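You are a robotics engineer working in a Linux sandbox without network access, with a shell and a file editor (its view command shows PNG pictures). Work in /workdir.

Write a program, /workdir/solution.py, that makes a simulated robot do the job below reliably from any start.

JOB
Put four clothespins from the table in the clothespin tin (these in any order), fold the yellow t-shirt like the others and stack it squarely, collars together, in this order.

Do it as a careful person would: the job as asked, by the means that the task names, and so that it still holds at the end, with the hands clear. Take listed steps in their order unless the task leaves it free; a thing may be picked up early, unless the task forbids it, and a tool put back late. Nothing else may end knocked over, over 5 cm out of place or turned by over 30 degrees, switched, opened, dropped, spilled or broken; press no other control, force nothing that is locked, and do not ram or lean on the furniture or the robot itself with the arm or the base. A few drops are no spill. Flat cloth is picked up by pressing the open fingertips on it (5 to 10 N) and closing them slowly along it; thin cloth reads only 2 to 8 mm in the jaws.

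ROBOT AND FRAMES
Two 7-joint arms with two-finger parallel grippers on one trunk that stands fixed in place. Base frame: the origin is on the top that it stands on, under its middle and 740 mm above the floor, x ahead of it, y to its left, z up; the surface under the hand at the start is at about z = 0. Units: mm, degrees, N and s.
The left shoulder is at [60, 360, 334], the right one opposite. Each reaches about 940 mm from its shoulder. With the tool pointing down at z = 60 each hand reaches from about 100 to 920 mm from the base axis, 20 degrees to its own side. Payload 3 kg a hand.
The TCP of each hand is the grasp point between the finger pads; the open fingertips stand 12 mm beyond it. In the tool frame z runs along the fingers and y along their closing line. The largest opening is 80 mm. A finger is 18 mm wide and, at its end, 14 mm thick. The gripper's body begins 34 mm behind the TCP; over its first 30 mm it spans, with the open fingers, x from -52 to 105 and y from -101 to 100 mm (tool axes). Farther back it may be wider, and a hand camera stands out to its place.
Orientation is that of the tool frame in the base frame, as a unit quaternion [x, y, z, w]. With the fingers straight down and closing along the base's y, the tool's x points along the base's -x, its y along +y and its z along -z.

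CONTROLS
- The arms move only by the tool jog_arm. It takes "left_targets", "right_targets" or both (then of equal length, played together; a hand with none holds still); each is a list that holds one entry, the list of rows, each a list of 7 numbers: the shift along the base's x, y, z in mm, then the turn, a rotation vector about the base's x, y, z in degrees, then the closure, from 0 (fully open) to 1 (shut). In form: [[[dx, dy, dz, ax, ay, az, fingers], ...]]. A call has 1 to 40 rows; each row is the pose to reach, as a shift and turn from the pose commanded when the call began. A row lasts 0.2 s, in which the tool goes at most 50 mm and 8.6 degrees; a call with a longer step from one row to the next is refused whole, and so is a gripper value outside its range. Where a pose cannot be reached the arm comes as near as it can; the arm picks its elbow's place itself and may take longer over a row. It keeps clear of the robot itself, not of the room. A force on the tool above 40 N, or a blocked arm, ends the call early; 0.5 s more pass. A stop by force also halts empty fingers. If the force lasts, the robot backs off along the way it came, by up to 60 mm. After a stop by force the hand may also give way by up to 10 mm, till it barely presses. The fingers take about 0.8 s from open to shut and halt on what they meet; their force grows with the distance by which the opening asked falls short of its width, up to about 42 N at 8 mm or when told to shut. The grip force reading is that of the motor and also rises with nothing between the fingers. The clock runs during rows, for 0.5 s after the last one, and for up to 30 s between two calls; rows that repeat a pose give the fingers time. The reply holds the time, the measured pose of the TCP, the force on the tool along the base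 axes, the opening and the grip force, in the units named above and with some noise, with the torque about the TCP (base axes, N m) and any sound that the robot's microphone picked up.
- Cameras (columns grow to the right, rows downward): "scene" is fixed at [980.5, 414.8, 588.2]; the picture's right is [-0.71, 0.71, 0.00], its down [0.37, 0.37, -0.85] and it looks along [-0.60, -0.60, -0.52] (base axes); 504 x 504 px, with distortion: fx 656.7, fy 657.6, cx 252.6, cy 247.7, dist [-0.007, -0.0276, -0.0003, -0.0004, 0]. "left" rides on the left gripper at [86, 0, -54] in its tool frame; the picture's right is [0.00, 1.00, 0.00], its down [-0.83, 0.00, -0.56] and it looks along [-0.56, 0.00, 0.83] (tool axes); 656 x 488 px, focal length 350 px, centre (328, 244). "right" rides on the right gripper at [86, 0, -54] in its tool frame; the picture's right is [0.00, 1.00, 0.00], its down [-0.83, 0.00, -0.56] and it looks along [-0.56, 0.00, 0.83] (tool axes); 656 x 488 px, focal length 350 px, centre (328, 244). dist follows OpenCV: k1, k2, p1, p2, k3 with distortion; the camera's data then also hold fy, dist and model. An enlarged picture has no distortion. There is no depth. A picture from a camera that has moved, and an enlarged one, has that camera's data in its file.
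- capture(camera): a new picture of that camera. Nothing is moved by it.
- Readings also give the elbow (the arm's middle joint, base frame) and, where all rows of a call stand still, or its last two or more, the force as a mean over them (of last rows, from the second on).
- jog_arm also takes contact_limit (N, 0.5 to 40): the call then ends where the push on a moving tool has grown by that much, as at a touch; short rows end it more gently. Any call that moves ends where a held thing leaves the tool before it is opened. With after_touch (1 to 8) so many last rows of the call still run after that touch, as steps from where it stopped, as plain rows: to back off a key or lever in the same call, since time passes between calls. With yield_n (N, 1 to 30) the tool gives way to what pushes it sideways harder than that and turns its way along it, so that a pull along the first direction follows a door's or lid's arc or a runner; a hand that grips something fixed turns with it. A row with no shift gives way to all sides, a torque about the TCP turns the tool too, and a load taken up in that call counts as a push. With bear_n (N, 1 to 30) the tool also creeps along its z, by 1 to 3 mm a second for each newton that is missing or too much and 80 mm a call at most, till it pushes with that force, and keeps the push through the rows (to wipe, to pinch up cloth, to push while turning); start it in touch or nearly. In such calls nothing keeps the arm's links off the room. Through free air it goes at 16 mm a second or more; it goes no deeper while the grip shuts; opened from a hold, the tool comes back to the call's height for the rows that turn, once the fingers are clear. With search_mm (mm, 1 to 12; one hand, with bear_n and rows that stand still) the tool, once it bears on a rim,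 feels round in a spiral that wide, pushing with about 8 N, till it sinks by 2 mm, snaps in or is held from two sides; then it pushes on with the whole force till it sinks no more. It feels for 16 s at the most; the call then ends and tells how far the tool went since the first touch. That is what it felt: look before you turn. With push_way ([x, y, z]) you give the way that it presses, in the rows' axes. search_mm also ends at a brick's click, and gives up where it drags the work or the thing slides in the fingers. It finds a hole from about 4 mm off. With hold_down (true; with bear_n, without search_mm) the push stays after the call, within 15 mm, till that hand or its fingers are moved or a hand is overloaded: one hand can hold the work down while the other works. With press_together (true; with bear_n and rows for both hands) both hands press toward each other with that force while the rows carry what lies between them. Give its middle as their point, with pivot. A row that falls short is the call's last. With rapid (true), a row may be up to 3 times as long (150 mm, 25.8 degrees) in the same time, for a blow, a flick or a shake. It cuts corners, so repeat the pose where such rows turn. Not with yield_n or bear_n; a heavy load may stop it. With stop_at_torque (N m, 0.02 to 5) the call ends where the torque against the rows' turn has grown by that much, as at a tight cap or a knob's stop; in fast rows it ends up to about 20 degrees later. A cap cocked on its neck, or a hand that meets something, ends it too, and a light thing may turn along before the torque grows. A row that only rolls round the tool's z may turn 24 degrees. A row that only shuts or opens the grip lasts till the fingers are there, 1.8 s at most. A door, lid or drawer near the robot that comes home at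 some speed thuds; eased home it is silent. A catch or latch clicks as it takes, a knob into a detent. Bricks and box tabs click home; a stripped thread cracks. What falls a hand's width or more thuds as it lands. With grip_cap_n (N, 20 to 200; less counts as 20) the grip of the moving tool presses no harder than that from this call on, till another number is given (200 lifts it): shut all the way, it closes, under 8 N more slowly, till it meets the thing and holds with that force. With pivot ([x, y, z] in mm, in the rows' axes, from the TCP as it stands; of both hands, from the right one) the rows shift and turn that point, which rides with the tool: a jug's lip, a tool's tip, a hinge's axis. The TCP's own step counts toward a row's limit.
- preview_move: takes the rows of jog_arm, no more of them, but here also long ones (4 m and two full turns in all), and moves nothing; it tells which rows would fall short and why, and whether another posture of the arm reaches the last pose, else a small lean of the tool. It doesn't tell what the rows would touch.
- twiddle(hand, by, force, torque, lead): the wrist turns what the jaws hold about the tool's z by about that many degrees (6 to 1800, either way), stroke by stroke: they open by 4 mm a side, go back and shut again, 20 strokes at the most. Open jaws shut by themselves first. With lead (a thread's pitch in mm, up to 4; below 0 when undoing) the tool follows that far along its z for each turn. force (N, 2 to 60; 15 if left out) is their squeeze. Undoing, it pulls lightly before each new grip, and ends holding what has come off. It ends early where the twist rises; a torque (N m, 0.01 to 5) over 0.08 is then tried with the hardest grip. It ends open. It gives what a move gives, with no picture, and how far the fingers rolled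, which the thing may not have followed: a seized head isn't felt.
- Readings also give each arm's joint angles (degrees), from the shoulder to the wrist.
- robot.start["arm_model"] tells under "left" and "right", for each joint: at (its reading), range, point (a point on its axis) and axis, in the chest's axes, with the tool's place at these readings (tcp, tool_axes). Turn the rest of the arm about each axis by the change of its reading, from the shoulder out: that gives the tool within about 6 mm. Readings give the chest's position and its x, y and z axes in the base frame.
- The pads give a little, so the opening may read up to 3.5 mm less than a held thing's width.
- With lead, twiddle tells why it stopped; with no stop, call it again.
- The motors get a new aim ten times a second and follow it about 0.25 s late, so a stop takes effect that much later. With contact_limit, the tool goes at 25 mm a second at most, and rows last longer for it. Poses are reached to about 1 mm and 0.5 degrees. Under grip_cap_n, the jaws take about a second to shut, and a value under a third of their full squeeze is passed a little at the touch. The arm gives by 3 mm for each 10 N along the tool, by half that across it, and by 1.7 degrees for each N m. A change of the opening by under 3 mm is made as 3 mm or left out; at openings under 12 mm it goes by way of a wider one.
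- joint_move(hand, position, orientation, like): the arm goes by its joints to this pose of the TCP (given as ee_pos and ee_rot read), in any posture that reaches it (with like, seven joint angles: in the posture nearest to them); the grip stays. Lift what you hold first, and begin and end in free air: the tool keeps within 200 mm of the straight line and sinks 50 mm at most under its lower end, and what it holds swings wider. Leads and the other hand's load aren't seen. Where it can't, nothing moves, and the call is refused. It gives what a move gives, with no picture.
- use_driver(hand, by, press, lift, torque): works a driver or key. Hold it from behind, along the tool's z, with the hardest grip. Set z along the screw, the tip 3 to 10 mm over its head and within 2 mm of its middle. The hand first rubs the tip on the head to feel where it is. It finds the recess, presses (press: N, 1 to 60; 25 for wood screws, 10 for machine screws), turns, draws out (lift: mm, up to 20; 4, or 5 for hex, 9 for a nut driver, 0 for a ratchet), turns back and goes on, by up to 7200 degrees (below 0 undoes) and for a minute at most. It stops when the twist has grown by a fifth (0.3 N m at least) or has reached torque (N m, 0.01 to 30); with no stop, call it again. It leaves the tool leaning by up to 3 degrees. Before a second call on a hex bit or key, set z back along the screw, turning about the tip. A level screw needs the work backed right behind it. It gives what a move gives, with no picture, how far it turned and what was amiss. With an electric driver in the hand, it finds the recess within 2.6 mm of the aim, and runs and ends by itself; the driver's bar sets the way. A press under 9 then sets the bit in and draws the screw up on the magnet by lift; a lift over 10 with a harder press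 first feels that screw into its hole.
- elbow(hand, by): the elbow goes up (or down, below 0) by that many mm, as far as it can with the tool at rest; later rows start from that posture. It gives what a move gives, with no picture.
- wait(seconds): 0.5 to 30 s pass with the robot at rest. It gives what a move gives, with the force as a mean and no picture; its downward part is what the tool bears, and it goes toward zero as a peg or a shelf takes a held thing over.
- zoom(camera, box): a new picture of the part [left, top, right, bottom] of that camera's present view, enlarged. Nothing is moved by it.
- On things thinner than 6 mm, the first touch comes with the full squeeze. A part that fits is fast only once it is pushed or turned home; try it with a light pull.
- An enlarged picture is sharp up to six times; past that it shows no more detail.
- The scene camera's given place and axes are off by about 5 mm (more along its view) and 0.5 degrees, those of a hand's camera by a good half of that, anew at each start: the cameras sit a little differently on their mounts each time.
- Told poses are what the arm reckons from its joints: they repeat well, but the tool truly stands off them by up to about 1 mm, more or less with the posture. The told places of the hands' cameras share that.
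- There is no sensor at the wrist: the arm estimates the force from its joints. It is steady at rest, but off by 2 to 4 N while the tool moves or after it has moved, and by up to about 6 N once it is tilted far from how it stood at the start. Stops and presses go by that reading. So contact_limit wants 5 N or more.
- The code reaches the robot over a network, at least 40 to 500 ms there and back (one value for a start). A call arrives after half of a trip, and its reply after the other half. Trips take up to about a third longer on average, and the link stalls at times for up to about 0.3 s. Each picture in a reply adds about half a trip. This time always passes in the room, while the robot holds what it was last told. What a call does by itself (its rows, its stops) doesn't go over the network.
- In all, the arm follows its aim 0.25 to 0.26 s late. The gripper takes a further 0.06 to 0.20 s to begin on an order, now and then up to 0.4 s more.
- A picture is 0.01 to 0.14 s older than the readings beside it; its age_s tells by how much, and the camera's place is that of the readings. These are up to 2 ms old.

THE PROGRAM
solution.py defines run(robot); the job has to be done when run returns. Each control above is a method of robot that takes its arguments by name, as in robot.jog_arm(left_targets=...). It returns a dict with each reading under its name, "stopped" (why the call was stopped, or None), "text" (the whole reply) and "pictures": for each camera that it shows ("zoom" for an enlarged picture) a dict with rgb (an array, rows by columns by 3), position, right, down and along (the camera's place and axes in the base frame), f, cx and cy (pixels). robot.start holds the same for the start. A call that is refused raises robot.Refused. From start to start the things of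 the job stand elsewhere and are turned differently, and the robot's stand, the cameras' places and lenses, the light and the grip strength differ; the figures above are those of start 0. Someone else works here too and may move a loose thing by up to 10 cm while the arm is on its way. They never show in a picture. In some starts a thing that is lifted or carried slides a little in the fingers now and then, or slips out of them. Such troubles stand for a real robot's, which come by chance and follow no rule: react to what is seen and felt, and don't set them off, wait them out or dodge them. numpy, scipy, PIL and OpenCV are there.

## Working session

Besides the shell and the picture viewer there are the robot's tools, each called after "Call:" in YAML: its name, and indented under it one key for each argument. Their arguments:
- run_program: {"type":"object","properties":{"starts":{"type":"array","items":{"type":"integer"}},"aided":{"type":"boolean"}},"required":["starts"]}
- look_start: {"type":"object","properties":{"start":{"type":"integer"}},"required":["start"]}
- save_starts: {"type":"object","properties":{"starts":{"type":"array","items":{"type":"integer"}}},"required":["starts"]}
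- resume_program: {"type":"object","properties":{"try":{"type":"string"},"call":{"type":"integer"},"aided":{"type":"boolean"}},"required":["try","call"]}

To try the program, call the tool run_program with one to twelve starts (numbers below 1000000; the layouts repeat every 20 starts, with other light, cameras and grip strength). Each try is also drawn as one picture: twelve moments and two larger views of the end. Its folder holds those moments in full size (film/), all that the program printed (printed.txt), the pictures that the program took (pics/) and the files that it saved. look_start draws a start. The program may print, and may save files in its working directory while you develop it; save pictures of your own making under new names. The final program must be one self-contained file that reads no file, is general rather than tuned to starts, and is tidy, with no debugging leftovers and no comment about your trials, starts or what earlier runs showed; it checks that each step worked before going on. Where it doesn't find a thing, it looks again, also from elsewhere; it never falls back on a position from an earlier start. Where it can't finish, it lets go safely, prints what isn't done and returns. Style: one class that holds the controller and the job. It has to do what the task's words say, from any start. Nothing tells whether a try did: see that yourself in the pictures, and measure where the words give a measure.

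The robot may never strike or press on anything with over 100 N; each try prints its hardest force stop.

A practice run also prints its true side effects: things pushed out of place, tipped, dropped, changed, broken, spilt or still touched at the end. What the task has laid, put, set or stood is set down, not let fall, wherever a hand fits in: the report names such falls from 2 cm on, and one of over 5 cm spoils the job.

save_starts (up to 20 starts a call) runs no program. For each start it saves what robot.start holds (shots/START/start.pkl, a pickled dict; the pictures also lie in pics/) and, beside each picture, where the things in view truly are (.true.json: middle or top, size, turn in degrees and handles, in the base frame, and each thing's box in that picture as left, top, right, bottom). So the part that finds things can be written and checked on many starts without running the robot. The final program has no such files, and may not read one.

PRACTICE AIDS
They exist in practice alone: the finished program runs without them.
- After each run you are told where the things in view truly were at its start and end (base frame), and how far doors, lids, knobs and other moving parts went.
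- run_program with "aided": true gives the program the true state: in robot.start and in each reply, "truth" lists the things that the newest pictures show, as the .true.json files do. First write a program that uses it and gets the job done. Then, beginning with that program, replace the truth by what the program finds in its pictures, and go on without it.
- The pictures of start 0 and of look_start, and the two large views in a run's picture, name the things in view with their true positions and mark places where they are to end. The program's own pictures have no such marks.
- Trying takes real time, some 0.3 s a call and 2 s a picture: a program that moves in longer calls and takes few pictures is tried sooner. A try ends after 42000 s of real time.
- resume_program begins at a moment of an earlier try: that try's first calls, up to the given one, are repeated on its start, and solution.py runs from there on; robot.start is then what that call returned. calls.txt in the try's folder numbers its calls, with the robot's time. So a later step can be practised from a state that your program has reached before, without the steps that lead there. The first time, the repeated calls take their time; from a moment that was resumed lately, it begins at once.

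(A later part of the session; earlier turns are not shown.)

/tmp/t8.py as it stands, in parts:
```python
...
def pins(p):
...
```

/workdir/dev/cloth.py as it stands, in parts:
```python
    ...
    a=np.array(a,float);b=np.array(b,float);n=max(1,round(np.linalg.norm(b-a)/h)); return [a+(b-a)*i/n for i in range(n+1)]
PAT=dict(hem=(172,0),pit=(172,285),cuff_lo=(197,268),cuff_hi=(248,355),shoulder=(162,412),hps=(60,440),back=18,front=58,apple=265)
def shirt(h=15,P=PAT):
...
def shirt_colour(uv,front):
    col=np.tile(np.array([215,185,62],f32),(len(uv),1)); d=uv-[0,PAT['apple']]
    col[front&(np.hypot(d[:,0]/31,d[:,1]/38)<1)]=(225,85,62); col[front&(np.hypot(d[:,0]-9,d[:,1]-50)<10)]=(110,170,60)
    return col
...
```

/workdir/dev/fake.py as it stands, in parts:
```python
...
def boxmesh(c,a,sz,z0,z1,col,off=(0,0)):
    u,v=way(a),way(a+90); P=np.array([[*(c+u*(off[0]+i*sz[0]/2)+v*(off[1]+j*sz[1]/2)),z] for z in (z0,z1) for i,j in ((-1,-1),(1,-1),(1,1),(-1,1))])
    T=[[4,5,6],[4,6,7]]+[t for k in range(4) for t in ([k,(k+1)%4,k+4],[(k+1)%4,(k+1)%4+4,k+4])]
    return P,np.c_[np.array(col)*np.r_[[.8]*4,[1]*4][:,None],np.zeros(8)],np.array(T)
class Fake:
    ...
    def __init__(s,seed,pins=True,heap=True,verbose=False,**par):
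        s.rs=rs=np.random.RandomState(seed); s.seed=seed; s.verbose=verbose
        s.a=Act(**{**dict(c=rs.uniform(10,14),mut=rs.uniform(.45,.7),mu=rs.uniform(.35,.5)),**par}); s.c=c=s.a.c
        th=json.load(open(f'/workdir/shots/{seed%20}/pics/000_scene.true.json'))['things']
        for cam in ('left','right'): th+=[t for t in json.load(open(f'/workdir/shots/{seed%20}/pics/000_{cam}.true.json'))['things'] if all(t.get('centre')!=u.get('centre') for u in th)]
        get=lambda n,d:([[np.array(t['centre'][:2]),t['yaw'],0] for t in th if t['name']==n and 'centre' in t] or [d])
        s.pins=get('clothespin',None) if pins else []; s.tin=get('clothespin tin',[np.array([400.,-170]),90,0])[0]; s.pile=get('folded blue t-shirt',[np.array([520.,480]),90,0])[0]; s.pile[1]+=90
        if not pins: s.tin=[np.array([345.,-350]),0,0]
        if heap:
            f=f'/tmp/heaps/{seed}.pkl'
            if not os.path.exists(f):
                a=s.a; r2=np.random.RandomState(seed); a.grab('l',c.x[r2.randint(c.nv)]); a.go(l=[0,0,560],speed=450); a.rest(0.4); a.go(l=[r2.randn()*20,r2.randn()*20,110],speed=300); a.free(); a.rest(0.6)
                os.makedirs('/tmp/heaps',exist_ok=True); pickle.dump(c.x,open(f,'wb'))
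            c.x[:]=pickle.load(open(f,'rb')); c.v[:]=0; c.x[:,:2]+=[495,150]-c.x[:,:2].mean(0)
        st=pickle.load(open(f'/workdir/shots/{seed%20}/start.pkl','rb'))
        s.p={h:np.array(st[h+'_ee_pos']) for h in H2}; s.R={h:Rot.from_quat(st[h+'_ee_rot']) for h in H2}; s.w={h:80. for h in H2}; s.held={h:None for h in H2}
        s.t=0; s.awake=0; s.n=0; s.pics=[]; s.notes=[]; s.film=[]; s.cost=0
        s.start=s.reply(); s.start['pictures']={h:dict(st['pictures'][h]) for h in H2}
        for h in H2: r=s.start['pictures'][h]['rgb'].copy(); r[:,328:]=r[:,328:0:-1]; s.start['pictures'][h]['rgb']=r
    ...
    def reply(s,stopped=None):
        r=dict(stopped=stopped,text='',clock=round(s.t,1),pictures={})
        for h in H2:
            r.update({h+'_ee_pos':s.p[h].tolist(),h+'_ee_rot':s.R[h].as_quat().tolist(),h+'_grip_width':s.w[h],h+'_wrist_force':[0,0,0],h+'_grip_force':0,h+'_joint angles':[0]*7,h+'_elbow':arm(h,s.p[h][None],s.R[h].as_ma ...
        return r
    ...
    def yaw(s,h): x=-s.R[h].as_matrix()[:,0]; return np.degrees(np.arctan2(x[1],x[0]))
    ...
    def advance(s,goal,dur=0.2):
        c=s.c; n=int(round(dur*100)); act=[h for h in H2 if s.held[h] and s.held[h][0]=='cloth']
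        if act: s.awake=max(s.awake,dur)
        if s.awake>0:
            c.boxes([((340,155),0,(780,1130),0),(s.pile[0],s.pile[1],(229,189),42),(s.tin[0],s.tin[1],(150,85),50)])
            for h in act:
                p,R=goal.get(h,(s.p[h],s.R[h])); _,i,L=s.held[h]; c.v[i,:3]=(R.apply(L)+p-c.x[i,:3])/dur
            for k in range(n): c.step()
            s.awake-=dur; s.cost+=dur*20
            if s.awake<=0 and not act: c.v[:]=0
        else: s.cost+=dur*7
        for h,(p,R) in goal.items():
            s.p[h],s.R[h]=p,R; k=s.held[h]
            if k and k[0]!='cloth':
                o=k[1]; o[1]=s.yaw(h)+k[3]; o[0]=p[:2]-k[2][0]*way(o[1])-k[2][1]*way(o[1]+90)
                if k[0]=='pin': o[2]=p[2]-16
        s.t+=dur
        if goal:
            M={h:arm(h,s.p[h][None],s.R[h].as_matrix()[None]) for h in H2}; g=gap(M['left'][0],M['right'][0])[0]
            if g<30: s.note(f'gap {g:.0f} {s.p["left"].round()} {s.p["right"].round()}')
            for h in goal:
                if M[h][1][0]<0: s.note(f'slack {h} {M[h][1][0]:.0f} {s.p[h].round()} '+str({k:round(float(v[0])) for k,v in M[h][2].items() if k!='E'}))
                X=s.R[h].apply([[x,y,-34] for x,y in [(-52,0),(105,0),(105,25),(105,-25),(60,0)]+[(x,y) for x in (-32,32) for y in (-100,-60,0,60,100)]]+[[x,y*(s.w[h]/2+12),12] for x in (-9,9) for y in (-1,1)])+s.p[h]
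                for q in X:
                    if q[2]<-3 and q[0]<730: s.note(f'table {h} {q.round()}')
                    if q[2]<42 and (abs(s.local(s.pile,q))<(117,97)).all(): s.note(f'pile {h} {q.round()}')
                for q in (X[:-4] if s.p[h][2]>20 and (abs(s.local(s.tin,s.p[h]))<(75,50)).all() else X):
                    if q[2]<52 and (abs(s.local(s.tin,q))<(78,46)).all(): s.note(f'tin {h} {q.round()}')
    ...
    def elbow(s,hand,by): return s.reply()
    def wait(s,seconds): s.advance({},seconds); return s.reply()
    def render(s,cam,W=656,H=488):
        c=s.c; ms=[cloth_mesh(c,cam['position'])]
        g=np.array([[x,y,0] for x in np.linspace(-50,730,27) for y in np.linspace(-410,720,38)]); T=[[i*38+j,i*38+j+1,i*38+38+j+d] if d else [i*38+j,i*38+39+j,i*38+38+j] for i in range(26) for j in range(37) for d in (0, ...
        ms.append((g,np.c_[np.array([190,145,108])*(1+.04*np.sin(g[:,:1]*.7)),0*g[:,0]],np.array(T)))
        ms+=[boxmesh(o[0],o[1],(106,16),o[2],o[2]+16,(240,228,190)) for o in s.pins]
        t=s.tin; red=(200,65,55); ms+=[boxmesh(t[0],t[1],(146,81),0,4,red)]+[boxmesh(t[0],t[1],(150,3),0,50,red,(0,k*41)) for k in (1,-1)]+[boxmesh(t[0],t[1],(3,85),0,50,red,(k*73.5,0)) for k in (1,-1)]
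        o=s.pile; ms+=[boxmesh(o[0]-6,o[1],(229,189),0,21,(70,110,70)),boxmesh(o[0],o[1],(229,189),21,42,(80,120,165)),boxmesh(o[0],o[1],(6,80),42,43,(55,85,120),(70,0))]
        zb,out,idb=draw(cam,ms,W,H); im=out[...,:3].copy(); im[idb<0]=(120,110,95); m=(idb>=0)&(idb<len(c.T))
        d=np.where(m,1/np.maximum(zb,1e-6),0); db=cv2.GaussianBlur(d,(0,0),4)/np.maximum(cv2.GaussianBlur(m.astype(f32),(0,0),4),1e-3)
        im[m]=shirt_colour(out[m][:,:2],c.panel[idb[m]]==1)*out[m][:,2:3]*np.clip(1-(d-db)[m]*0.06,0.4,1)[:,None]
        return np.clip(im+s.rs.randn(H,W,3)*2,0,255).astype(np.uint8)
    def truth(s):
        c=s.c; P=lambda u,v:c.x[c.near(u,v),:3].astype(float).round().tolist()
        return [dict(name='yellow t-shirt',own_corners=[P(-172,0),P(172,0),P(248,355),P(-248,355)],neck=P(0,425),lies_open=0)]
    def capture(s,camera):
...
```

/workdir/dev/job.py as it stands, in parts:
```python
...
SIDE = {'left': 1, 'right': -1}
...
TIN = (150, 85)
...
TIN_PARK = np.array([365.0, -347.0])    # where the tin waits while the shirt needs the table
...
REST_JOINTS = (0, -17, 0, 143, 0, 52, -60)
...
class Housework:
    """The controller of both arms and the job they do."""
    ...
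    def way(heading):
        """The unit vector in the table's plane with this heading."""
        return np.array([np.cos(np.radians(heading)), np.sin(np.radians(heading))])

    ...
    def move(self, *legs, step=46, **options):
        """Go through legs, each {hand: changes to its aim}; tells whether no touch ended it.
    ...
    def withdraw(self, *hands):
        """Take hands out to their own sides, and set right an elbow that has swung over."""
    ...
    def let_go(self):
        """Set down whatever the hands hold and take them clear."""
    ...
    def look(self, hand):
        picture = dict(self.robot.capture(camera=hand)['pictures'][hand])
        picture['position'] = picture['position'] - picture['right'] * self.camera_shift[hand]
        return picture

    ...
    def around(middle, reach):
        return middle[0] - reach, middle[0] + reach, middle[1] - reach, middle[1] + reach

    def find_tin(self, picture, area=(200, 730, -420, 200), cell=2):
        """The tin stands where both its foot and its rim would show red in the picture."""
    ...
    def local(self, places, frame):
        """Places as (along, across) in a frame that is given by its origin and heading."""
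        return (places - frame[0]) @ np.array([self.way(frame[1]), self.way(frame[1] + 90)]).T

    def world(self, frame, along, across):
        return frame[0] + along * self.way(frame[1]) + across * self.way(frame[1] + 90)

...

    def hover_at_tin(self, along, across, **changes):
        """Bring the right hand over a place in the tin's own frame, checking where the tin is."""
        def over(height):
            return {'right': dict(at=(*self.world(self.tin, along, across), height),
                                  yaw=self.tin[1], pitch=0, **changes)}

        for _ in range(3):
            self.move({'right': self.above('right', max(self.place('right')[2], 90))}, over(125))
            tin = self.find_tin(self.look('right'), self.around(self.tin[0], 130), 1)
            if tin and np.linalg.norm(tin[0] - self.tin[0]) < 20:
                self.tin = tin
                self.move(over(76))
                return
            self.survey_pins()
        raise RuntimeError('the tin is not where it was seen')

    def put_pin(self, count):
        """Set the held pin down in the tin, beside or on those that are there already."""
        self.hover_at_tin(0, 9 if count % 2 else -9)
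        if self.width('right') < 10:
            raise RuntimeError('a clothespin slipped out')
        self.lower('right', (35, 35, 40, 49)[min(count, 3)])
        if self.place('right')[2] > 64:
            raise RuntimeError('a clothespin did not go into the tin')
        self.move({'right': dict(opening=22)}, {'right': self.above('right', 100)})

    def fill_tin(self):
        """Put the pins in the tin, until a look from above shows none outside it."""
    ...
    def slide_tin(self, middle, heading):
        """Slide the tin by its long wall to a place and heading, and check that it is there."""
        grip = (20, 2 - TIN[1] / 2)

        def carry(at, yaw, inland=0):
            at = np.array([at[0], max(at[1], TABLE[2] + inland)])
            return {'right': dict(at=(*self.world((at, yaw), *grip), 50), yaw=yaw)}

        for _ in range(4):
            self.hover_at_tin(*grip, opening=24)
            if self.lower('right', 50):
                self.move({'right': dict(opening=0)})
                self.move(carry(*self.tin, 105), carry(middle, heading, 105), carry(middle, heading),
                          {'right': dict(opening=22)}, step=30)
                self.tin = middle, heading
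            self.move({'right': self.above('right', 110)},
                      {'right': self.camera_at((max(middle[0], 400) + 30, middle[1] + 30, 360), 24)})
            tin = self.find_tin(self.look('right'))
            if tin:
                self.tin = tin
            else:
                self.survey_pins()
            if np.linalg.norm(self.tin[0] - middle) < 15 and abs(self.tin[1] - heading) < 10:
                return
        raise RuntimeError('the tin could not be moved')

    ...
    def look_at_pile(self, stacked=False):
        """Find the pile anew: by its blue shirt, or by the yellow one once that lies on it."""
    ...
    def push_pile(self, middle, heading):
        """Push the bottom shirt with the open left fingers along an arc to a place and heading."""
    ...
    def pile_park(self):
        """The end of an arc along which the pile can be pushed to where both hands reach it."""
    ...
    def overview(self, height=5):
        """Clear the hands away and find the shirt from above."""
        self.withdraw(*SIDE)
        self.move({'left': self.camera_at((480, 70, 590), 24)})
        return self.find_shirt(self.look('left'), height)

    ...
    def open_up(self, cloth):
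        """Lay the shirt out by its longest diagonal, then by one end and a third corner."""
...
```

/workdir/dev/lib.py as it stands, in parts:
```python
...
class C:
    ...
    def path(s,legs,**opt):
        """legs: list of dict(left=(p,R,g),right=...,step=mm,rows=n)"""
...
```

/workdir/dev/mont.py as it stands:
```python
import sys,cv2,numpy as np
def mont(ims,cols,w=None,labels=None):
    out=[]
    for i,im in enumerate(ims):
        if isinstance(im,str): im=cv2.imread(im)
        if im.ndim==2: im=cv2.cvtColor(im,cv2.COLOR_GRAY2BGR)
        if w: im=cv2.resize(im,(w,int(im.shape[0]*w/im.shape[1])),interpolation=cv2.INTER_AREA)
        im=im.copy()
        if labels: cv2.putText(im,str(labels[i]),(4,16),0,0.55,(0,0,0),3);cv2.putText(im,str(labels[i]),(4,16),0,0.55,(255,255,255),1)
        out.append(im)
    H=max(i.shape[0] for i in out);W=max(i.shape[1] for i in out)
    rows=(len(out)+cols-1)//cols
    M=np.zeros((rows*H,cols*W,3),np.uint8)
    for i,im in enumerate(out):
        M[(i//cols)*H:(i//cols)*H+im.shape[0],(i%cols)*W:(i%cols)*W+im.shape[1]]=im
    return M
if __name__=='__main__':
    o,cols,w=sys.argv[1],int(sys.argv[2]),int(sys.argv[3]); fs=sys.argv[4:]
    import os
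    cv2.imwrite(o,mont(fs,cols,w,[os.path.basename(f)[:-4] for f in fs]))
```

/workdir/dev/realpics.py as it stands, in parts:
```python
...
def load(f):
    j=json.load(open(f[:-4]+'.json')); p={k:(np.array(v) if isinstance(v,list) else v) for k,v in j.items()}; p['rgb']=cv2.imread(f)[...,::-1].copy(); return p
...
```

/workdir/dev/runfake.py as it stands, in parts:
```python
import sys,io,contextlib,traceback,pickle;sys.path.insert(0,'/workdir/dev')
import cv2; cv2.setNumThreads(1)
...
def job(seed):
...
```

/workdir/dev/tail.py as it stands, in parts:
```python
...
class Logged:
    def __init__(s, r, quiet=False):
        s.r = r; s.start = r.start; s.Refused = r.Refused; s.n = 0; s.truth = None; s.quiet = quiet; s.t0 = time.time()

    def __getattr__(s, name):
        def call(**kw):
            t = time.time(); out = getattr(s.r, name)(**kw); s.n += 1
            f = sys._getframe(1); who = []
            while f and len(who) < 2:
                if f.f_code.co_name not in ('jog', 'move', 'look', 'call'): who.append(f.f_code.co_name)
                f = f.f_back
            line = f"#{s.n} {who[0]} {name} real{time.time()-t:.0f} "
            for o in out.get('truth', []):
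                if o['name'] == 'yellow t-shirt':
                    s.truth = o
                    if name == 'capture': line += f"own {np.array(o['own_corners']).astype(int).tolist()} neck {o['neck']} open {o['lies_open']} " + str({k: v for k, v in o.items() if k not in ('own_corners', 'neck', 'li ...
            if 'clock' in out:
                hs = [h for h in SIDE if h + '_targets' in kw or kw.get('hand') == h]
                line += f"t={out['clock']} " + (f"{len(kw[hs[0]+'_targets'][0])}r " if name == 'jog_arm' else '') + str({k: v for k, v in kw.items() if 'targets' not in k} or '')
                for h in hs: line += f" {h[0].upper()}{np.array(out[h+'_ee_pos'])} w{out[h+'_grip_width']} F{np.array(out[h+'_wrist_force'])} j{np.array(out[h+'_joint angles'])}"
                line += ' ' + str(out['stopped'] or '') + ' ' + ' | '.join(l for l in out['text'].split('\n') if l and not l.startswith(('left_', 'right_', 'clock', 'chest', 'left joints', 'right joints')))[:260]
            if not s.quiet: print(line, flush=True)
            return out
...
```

View /tmp/a.png

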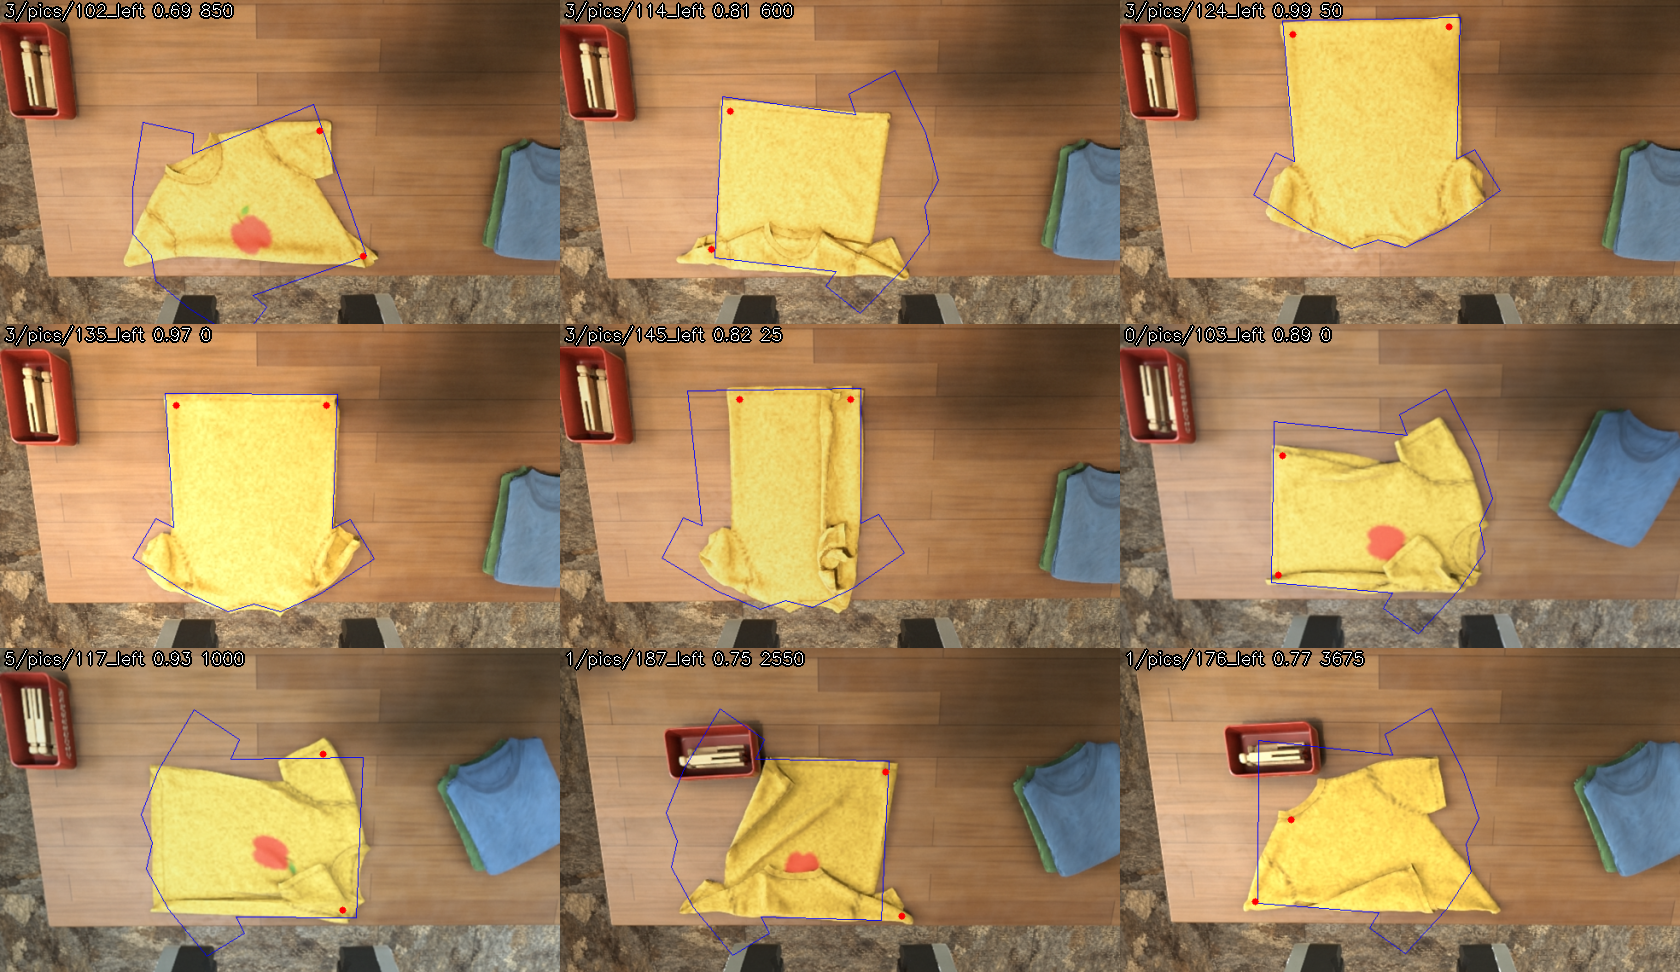

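```bash
cd /workdir; python3 - <<'E'
s=open('dev/cloth.py').read()
s=s.replace("PAT=dict(hem=(172,0),pit=(172,285),cuff_lo=(197,268),cuff_hi=(248,355),shoulder=(162,412),hps=(60,440),back=18,front=58,apple=265)","PAT=dict(hem=(158,0),pit=(157,252),cuff_lo=(192,233),cuff_hi=(243,313),shoulder=(138,386),hps=(54,425),back=17,front=52,apple=228)").replace("np.hypot(d[:,0]/31,d[:,1]/38)","np.hypot(d[:,0]/36,d[:,1]/37)")
open('dev/cloth.py','w').write(s)
s=open('dev/fake.py').read()
s=s.replace("[P(-172,0),P(172,0),P(248,355),P(-248,355)]","[P(-158,0),P(158,0),P(243,313),P(-243,313)]").replace("P(0,425)","P(0,408)")
s=s.replace("np.array([345.,-350])","np.array([365.,-347])").replace("((340,155),0,(780,1130),0)","((340,185),0,(780,1190),0)").replace("np.linspace(-410,720,38)","np.linspace(-410,780,38)")
s=s.replace("[np.array([520.,480]),90,0])[0]; s.pile[1]+=90","[np.array([rs.uniform(485,575),rs.uniform(460,580)]),rs.uniform(62,120),0])[0]; s.pile[1]+=90")
s=s.replace("""        for h,(p,R) in goal.items():
            s.p[h],s.R[h]=p,R; k=s.held[h]
""","""        for h,(p,R) in goal.items():
            p0,y0=s.p[h],s.yaw(h)
            s.p[h],s.R[h]=p,R; k=s.held[h]
            if h=='left' and p[2]<25 and s.w[h]>70 and (abs(s.local(s.pile,p))<(126,106)).all():
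                o=s.pile; old=[o[0].copy(),o[1]]; d=-way(s.yaw(h)); o[1]+=(s.yaw(h)-y0+180)%360-180; l=s.local(o,p); j=int(abs(d@way(o[1]))<.7)
                o[0]=o[0]+d*((126,106)[j]-abs(l[j])); m=(np.linalg.norm(c.x[:,:2]-old[0],axis=1)<180)&(c.x[:,2]>30); q=c.x[m,:2]-old[0]
                c.x[m,:2]=o[0]+np.outer(q@way(old[1]),way(o[1]))+np.outer(q@way(old[1]+90),way(o[1]+90))
            if k and k[0]=='tin': ins=[(q,s.local(s.tin,q[0]),q[1]-s.tin[1]) for q in s.pins if q[2]==4]
""")
s=s.replace("                if k[0]=='pin': o[2]=p[2]-16\n","""                if k[0]=='pin': o[2]=p[2]-16
                else:
                    for q,l,a in ins: q[0]=o[0]+l[0]*way(o[1])+l[1]*way(o[1]+90); q[1]=o[1]+a
""")
s=s.replace("if q[2]<42 and (abs","if q[2]<42 and s.w[h]<70 and (abs")
s=s.replace("boxmesh(o[0]-6,o[1],(229,189),0,21,(70,110,70)),boxmesh(o[0],o[1],(229,189),21,42,(80,120,165)),","boxmesh(o[0]-6,o[1],(215,189),0,21,(70,110,70),(-7,0)),boxmesh(o[0],o[1],(215,189),21,42,(80,120,165),(-7,0)),*[boxmesh(o[0],o[1],(14,14),21,42,(80,120,165),(107,k)) for k in (54,-54)],")
s=s.replace("    def wait(","    def joint_move(s,**k): return s.reply()\n    def wait(")
open('dev/fake.py','w').write(s)
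s=open('dev/tail.py').read()
s=s.replace("""+ str({k: v for k, v in o.items() if k not in ('own_corners', 'neck', 'lies_open', 'name', 'box')})""","""+ str({k: v for k, v in o.items() if k not in ('own_corners', 'neck', 'lies_open', 'name', 'box')}) if o != s.old else ''
                    s.old = o""").replace("s.truth = None;","s.truth = s.old = None;").replace("'look', 'call')","'look', 'call', 'lower')").replace("[:260]","[:140]")
open('dev/tail.py','w').write(s)
E
rm -rf /tmp/heaps
cat > dev/exp3.py <<'E'


class Exp(Housework):
    def run(self, pins=True):
        global PILE_PARK
        PILE_PARK = 385
        try:
            self.fill_tin(); home = self.tin; print('home', home)
            self.slide_tin(TIN_PARK, 0); print('parked', self.tin)
            self.withdraw(*SIDE)
            self.now = self.robot.joint_move(hand='right', position=self.now['right_ee_pos'], orientation=self.now['right_ee_rot'], like=list(REST_JOINTS))
            self.look_at_pile(); first = self.pile; goal = self.pile_park(); print('pile', first, 'goal', goal)
            self.push_pile(*goal); self.look_at_pile(); print('pile', self.pile)
            self.push_pile(*first); self.look_at_pile(); print('pile', self.pile)
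            self.withdraw('left')
            self.slide_tin(*home); print('back', self.tin)
            self.withdraw(*SIDE)
        except Exception:
            import traceback; traceback.print_exc(file=sys.stdout)


def run(robot):
    Exp(Logged(robot)).run()
E
cat > dev/exp4.py <<'E'


class Exp(Housework):
    def run(self, pins=True):
        import pickle, os
        self.tin = (TIN_PARK, 0)
        try:
            self.open_up(self.overview()[0])
        except RuntimeError as e:
            print('TROUBLE', e); self.let_go()
        cloth, up = self.overview(); r = self.robot.r
        os.makedirs('/tmp/open', exist_ok=True)
        pickle.dump(dict(cloth=cloth, up=up, truth=self.robot.truth, x=r.c.x, pic=r.pics[-1][1]), open(f'/tmp/open/{r.seed}.pkl', 'wb'))
E
export OMP_NUM_THREADS=1; time python3 dev/runfake.py exp3 [1,2] pins; cat dev/job.py dev/tail.py dev/exp3.py > solution.py
```

```text
--- 1 t=94 cost 11min
home (array([ 384., -158.]), np.float64(93.0))
Traceback (most recent call last):
  File "/tmp/fakesol.py", line 838, in run
    self.slide_tin(TIN_PARK, 0); print('parked', self.tin)
    ~~~~~~~~~~~~~~^^^^^^^^^^^^^
  File "/tmp/fakesol.py", line 479, in slide_tin
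    self.hover_at_tin(*grip, opening=24)
    ~~~~~~~~~~~~~~~~~^^^^^^^^^^^^^^^^^^^
  File "/tmp/fakesol.py", line 433, in hover_at_tin
    raise RuntimeError('the tin is not where it was seen')
RuntimeError: the tin is not where it was seen

16 tin right [ 403. -232.   52.]
17 tin right [ 403. -232.   52.]
--- 2 t=92 cost 11min
home (array([ 402., -220.]), np.float64(86.0))
Traceback (most recent call last):
  File "/tmp/fakesol.py", line 838, in run
    self.slide_tin(TIN_PARK, 0); print('parked', self.tin)
    ~~~~~~~~~~~~~~^^^^^^^^^^^^^
  File "/tmp/fakesol.py", line 479, in slide_tin
    self.hover_at_tin(*grip, opening=24)
    ~~~~~~~~~~~~~~~~~^^^^^^^^^^^^^^^^^^^
  File "/tmp/fakesol.py", line 433, in hover_at_tin
    raise RuntimeError('the tin is not where it was seen')
RuntimeError: the tin is not where it was seen

26 tin right [ 420. -167.   52.]
27 tin right [ 420. -167.   52.]
real	0m15.404s
user	0m28.246s
sys	0m0.670s
```

```bash
cd /workdir; wc -l dev/job.py; cat > /tmp/p5.py <<'E'
import sys,pickle,cv2;sys.path.insert(0,'/workdir/dev')
from mont import mont
pics,_=pickle.load(open('/tmp/fake1.pkl','rb'))
cv2.imwrite('/tmp/a.png',mont([p[...,::-1].copy() for n,p in pics[-8:]],4,400,[str(n) for n,p in pics[-8:]]))
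E
rm /tmp/a.png; python3 /tmp/p5.py; tail -25 /tmp/fake1.txt | cut -c1-150 | head -14
```

```text
797 dev/job.py
#46 survey_pins jog_arm real0 t=70.3 12r  L[480. 380. 270.] w80.0 F[0 0 0] j[0 0 0 0 0 0 0] R[ 567. -150.  416.] w22.0 F[0 0 0] j[0 0 0 0 0 0 0]  
#47 survey_pins capture real0 
home (array([ 384., -158.]), np.float64(93.0))
#48 hover_at_tin jog_arm real0 t=74.5 13r  R[ 423. -136.  125.] w24.000000000000004 F[0 0 0] j[0 0 0 0 0 0 0]  
#49 hover_at_tin capture real0 
#50 survey_pins jog_arm real0 t=78.0 12r  L[480. 380. 270.] w80.0 F[0 0 0] j[0 0 0 0 0 0 0] R[ 567. -150.  416.] w24.000000000000004 F[0 0 0] j[0 0 0 
#51 survey_pins capture real0 
#52 hover_at_tin jog_arm real0 t=82.2 13r  R[ 423. -136.  125.] w24.000000000000004 F[0 0 0] j[0 0 0 0 0 0 0]  
#53 hover_at_tin capture real0 
#54 survey_pins jog_arm real0 t=85.7 12r  L[480. 380. 270.] w80.0 F[0 0 0] j[0 0 0 0 0 0 0] R[ 567. -150.  416.] w24.000000000000004 F[0 0 0] j[0 0 0 
#55 survey_pins capture real0 
#56 hover_at_tin jog_arm real0 t=89.9 13r  R[ 423. -136.  125.] w24.000000000000004 F[0 0 0] j[0 0 0 0 0 0 0]  
#57 hover_at_tin capture real0 
#58 survey_pins jog_arm real0 t=93.4 12r  L[480. 380. 270.] w80.0 F[0 0 0] j[0 0 0 0 0 0 0] R[ 567. -150.  416.] w24.000000000000004 F[0 0 0] j[0 0 0 
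```

View /tmp/a.png

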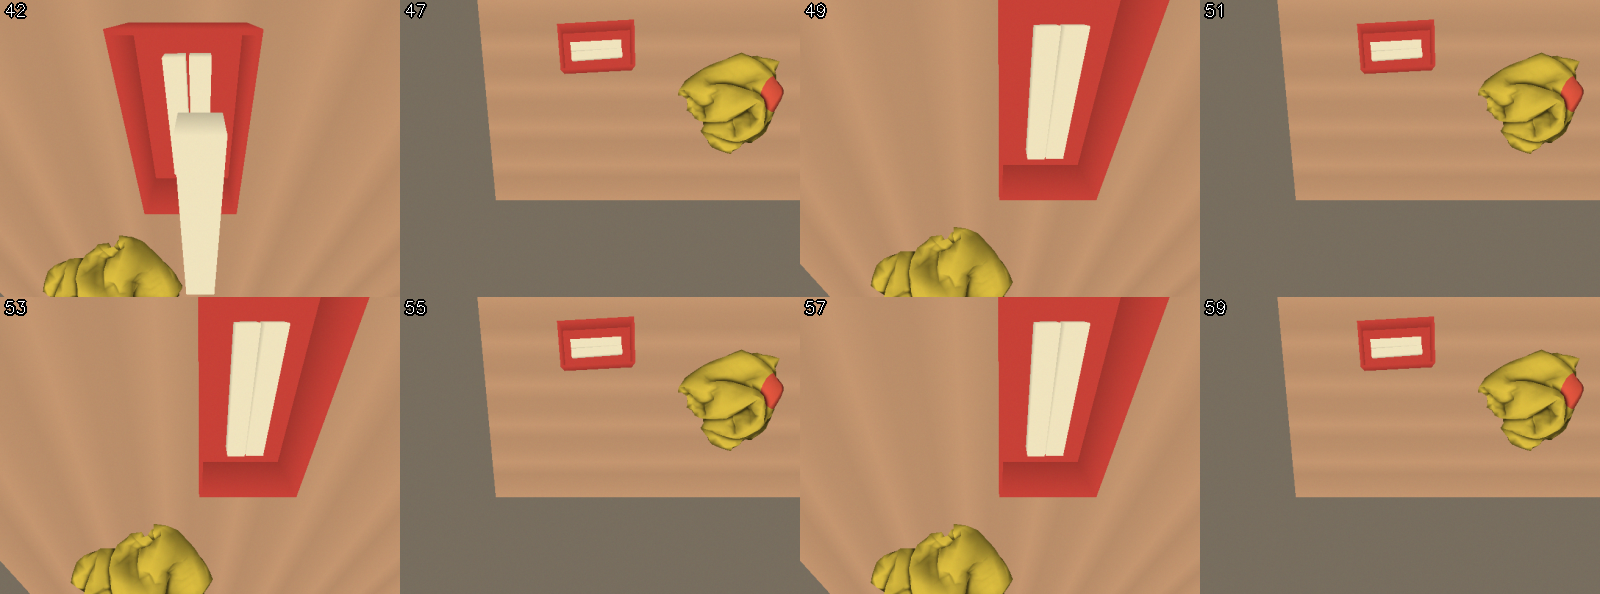

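```bash
cd /workdir; cat > /tmp/p6.py <<'E'
import sys,pickle,cv2;sys.path.insert(0,'/workdir/dev')
from fake import *
from job import *
r=Fake(1); H=Housework(r); H.tin=(r.tin[0],r.tin[1]); print(r.tin)
for al in (20,0):
    H.move({'right':dict(at=(*H.world(H.tin,al,-40),125),yaw=H.tin[1],pitch=0)}); p=H.look('right'); print(H.find_tin(p,H.around(H.tin[0],130),1))
    r.pins[0][:]=[r.tin[0],r.tin[1],4];r.pins[1][:]=[r.tin[0]+(17,0),r.tin[1],4]; p=H.look('right'); print(H.find_tin(p,H.around(H.tin[0],130),1))
E
python3 /tmp/p6.py; sed -n 25,60p dev/job.py | head -5; awk 'length==0' dev/job.py | wc -l
```

```text
[array([ 383., -157.]), 93.0, 0]
(array([ 380., -104.]), np.float64(93.0))
(array([ 380., -104.]), np.float64(93.0))
(array([ 383., -157.]), np.float64(93.0))
(array([ 383., -157.]), np.float64(93.0))
SHIRT = np.array([(0, 159), (250, 157), (233, 192), (313, 244), (387, 138), (427, 54), (410, 0)])


class Housework:
    """The controller of both arms and the job they do."""
96
```

```bash
cd /workdir; python3 - <<'E'
s=open('dev/job.py').read()
def rep(a,b):
    global s
    assert s.count(a)==1,a
    s=s.replace(a,b)
rep('''    def hover_at_tin(self, along, across, **changes):
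        """Bring the right hand over a place in the tin's own frame, checking where the tin is."""
        def over(height):''','''    def hover_at_tin(self, across, **changes):
        """Bring the right hand over the tin, this far from its middle line, checking where it is."""
        def over(along, height):''')
rep("over(125))","over(-8, 125))"); rep("over(76))","over(0, 76))"); rep("self.hover_at_tin(0, 9 if","self.hover_at_tin(9 if")
rep("grip = (20, 2 - TIN[1] / 2)","wall = 2 - TIN[1] / 2"); rep("self.world((at, yaw), *grip)","self.world((at, yaw), 0, wall)"); rep("self.hover_at_tin(*grip,","self.hover_at_tin(wall,")
open('dev/job.py','w').write(s)
E
export OMP_NUM_THREADS=1; time python3 dev/runfake.py exp3 [1,5] pins; cat dev/job.py dev/tail.py dev/exp3.py > solution.py; time python3 dev/runfake.py exp4 [0,1]
```

```text
--- 1 t=136 cost 16min
home (array([ 384., -158.]), np.float64(93.0))
parked (array([ 366., -348.]), np.float64(0.0))
pile (array([512., 476.]), np.float64(157.38013458251953)) goal (array([459., 385.]), np.float64(142.38013458251953))
pile (array([457., 386.]), np.float64(142.30575942993164))
pile (array([507., 477.]), np.float64(157.61986541748047))
back (array([ 384., -158.]), np.float64(93.0))

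16 tin right [ 403. -232.   52.]
17 tin right [ 403. -232.   52.]
65 slack left -9 [365. 272.  60.] {'j6': -28, 'j7': -187, 'd': 258}
66 slack left -9 [457. 351.  19.] {'j6': -28, 'j7': -188, 'd': 346}
70 slack right -4 [ 358. -388.  125.] {'j6': 21, 'j7': -5, 'd': 211}
--- 5 t=146 cost 17min
home (array([ 378., -222.]), np.float64(110.0))
parked (array([ 366., -348.]), np.float64(0.0))
pile (array([489., 493.]), np.float64(209.0546054840088)) goal (array([501., 385.]), np.float64(164.0546054840088))
pile (array([498., 386.]), np.float64(164.05460357666016))
pile (array([483., 489.]), np.float64(208.95099639892578))
back (array([ 378., -222.]), np.float64(110.0))

70 slack right -4 [ 358. -388.  125.] {'j6': 21, 'j7': -5, 'd': 211}
--- 1 t=83 cost 20min

--- 0 t=84 cost 20min

real	0m14.207s
user	0m21.794s
sys	0m0.547s

real	1m0.562s
user	1m52.907s
sys	0m0.187s
```

View /tmp/a.png

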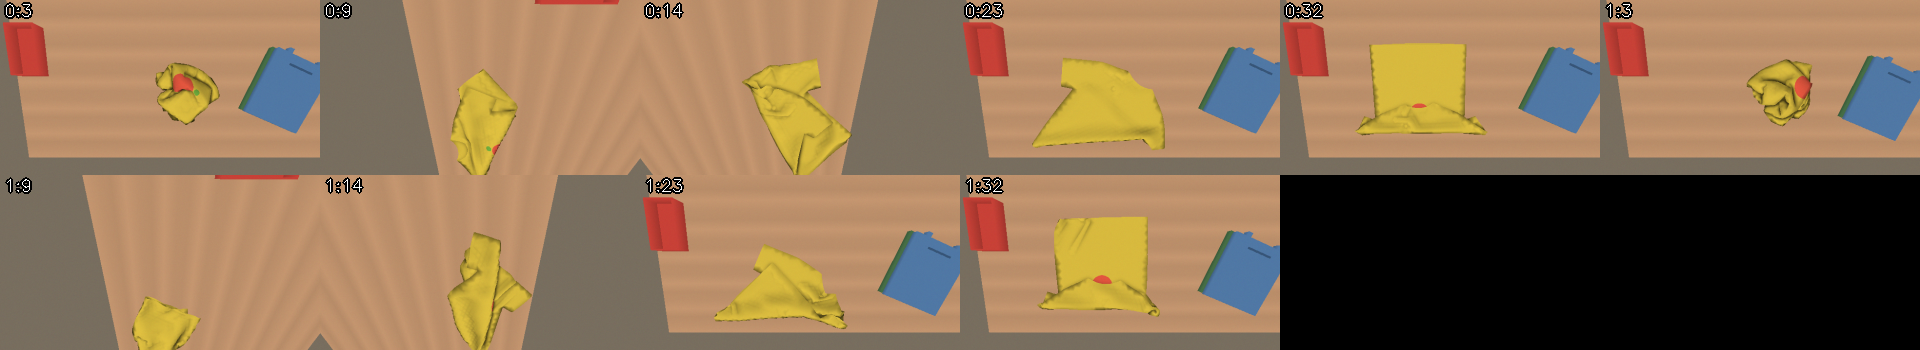

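```bash
cd /workdir; export OMP_NUM_THREADS=1; cp dev/job.py /tmp/job_ds.py; nohup python3 dev/runfake.py exp4 "range(2,44)" > /tmp/ds.log 2>&1 &
sleep 3
```

```text
(no output)
```

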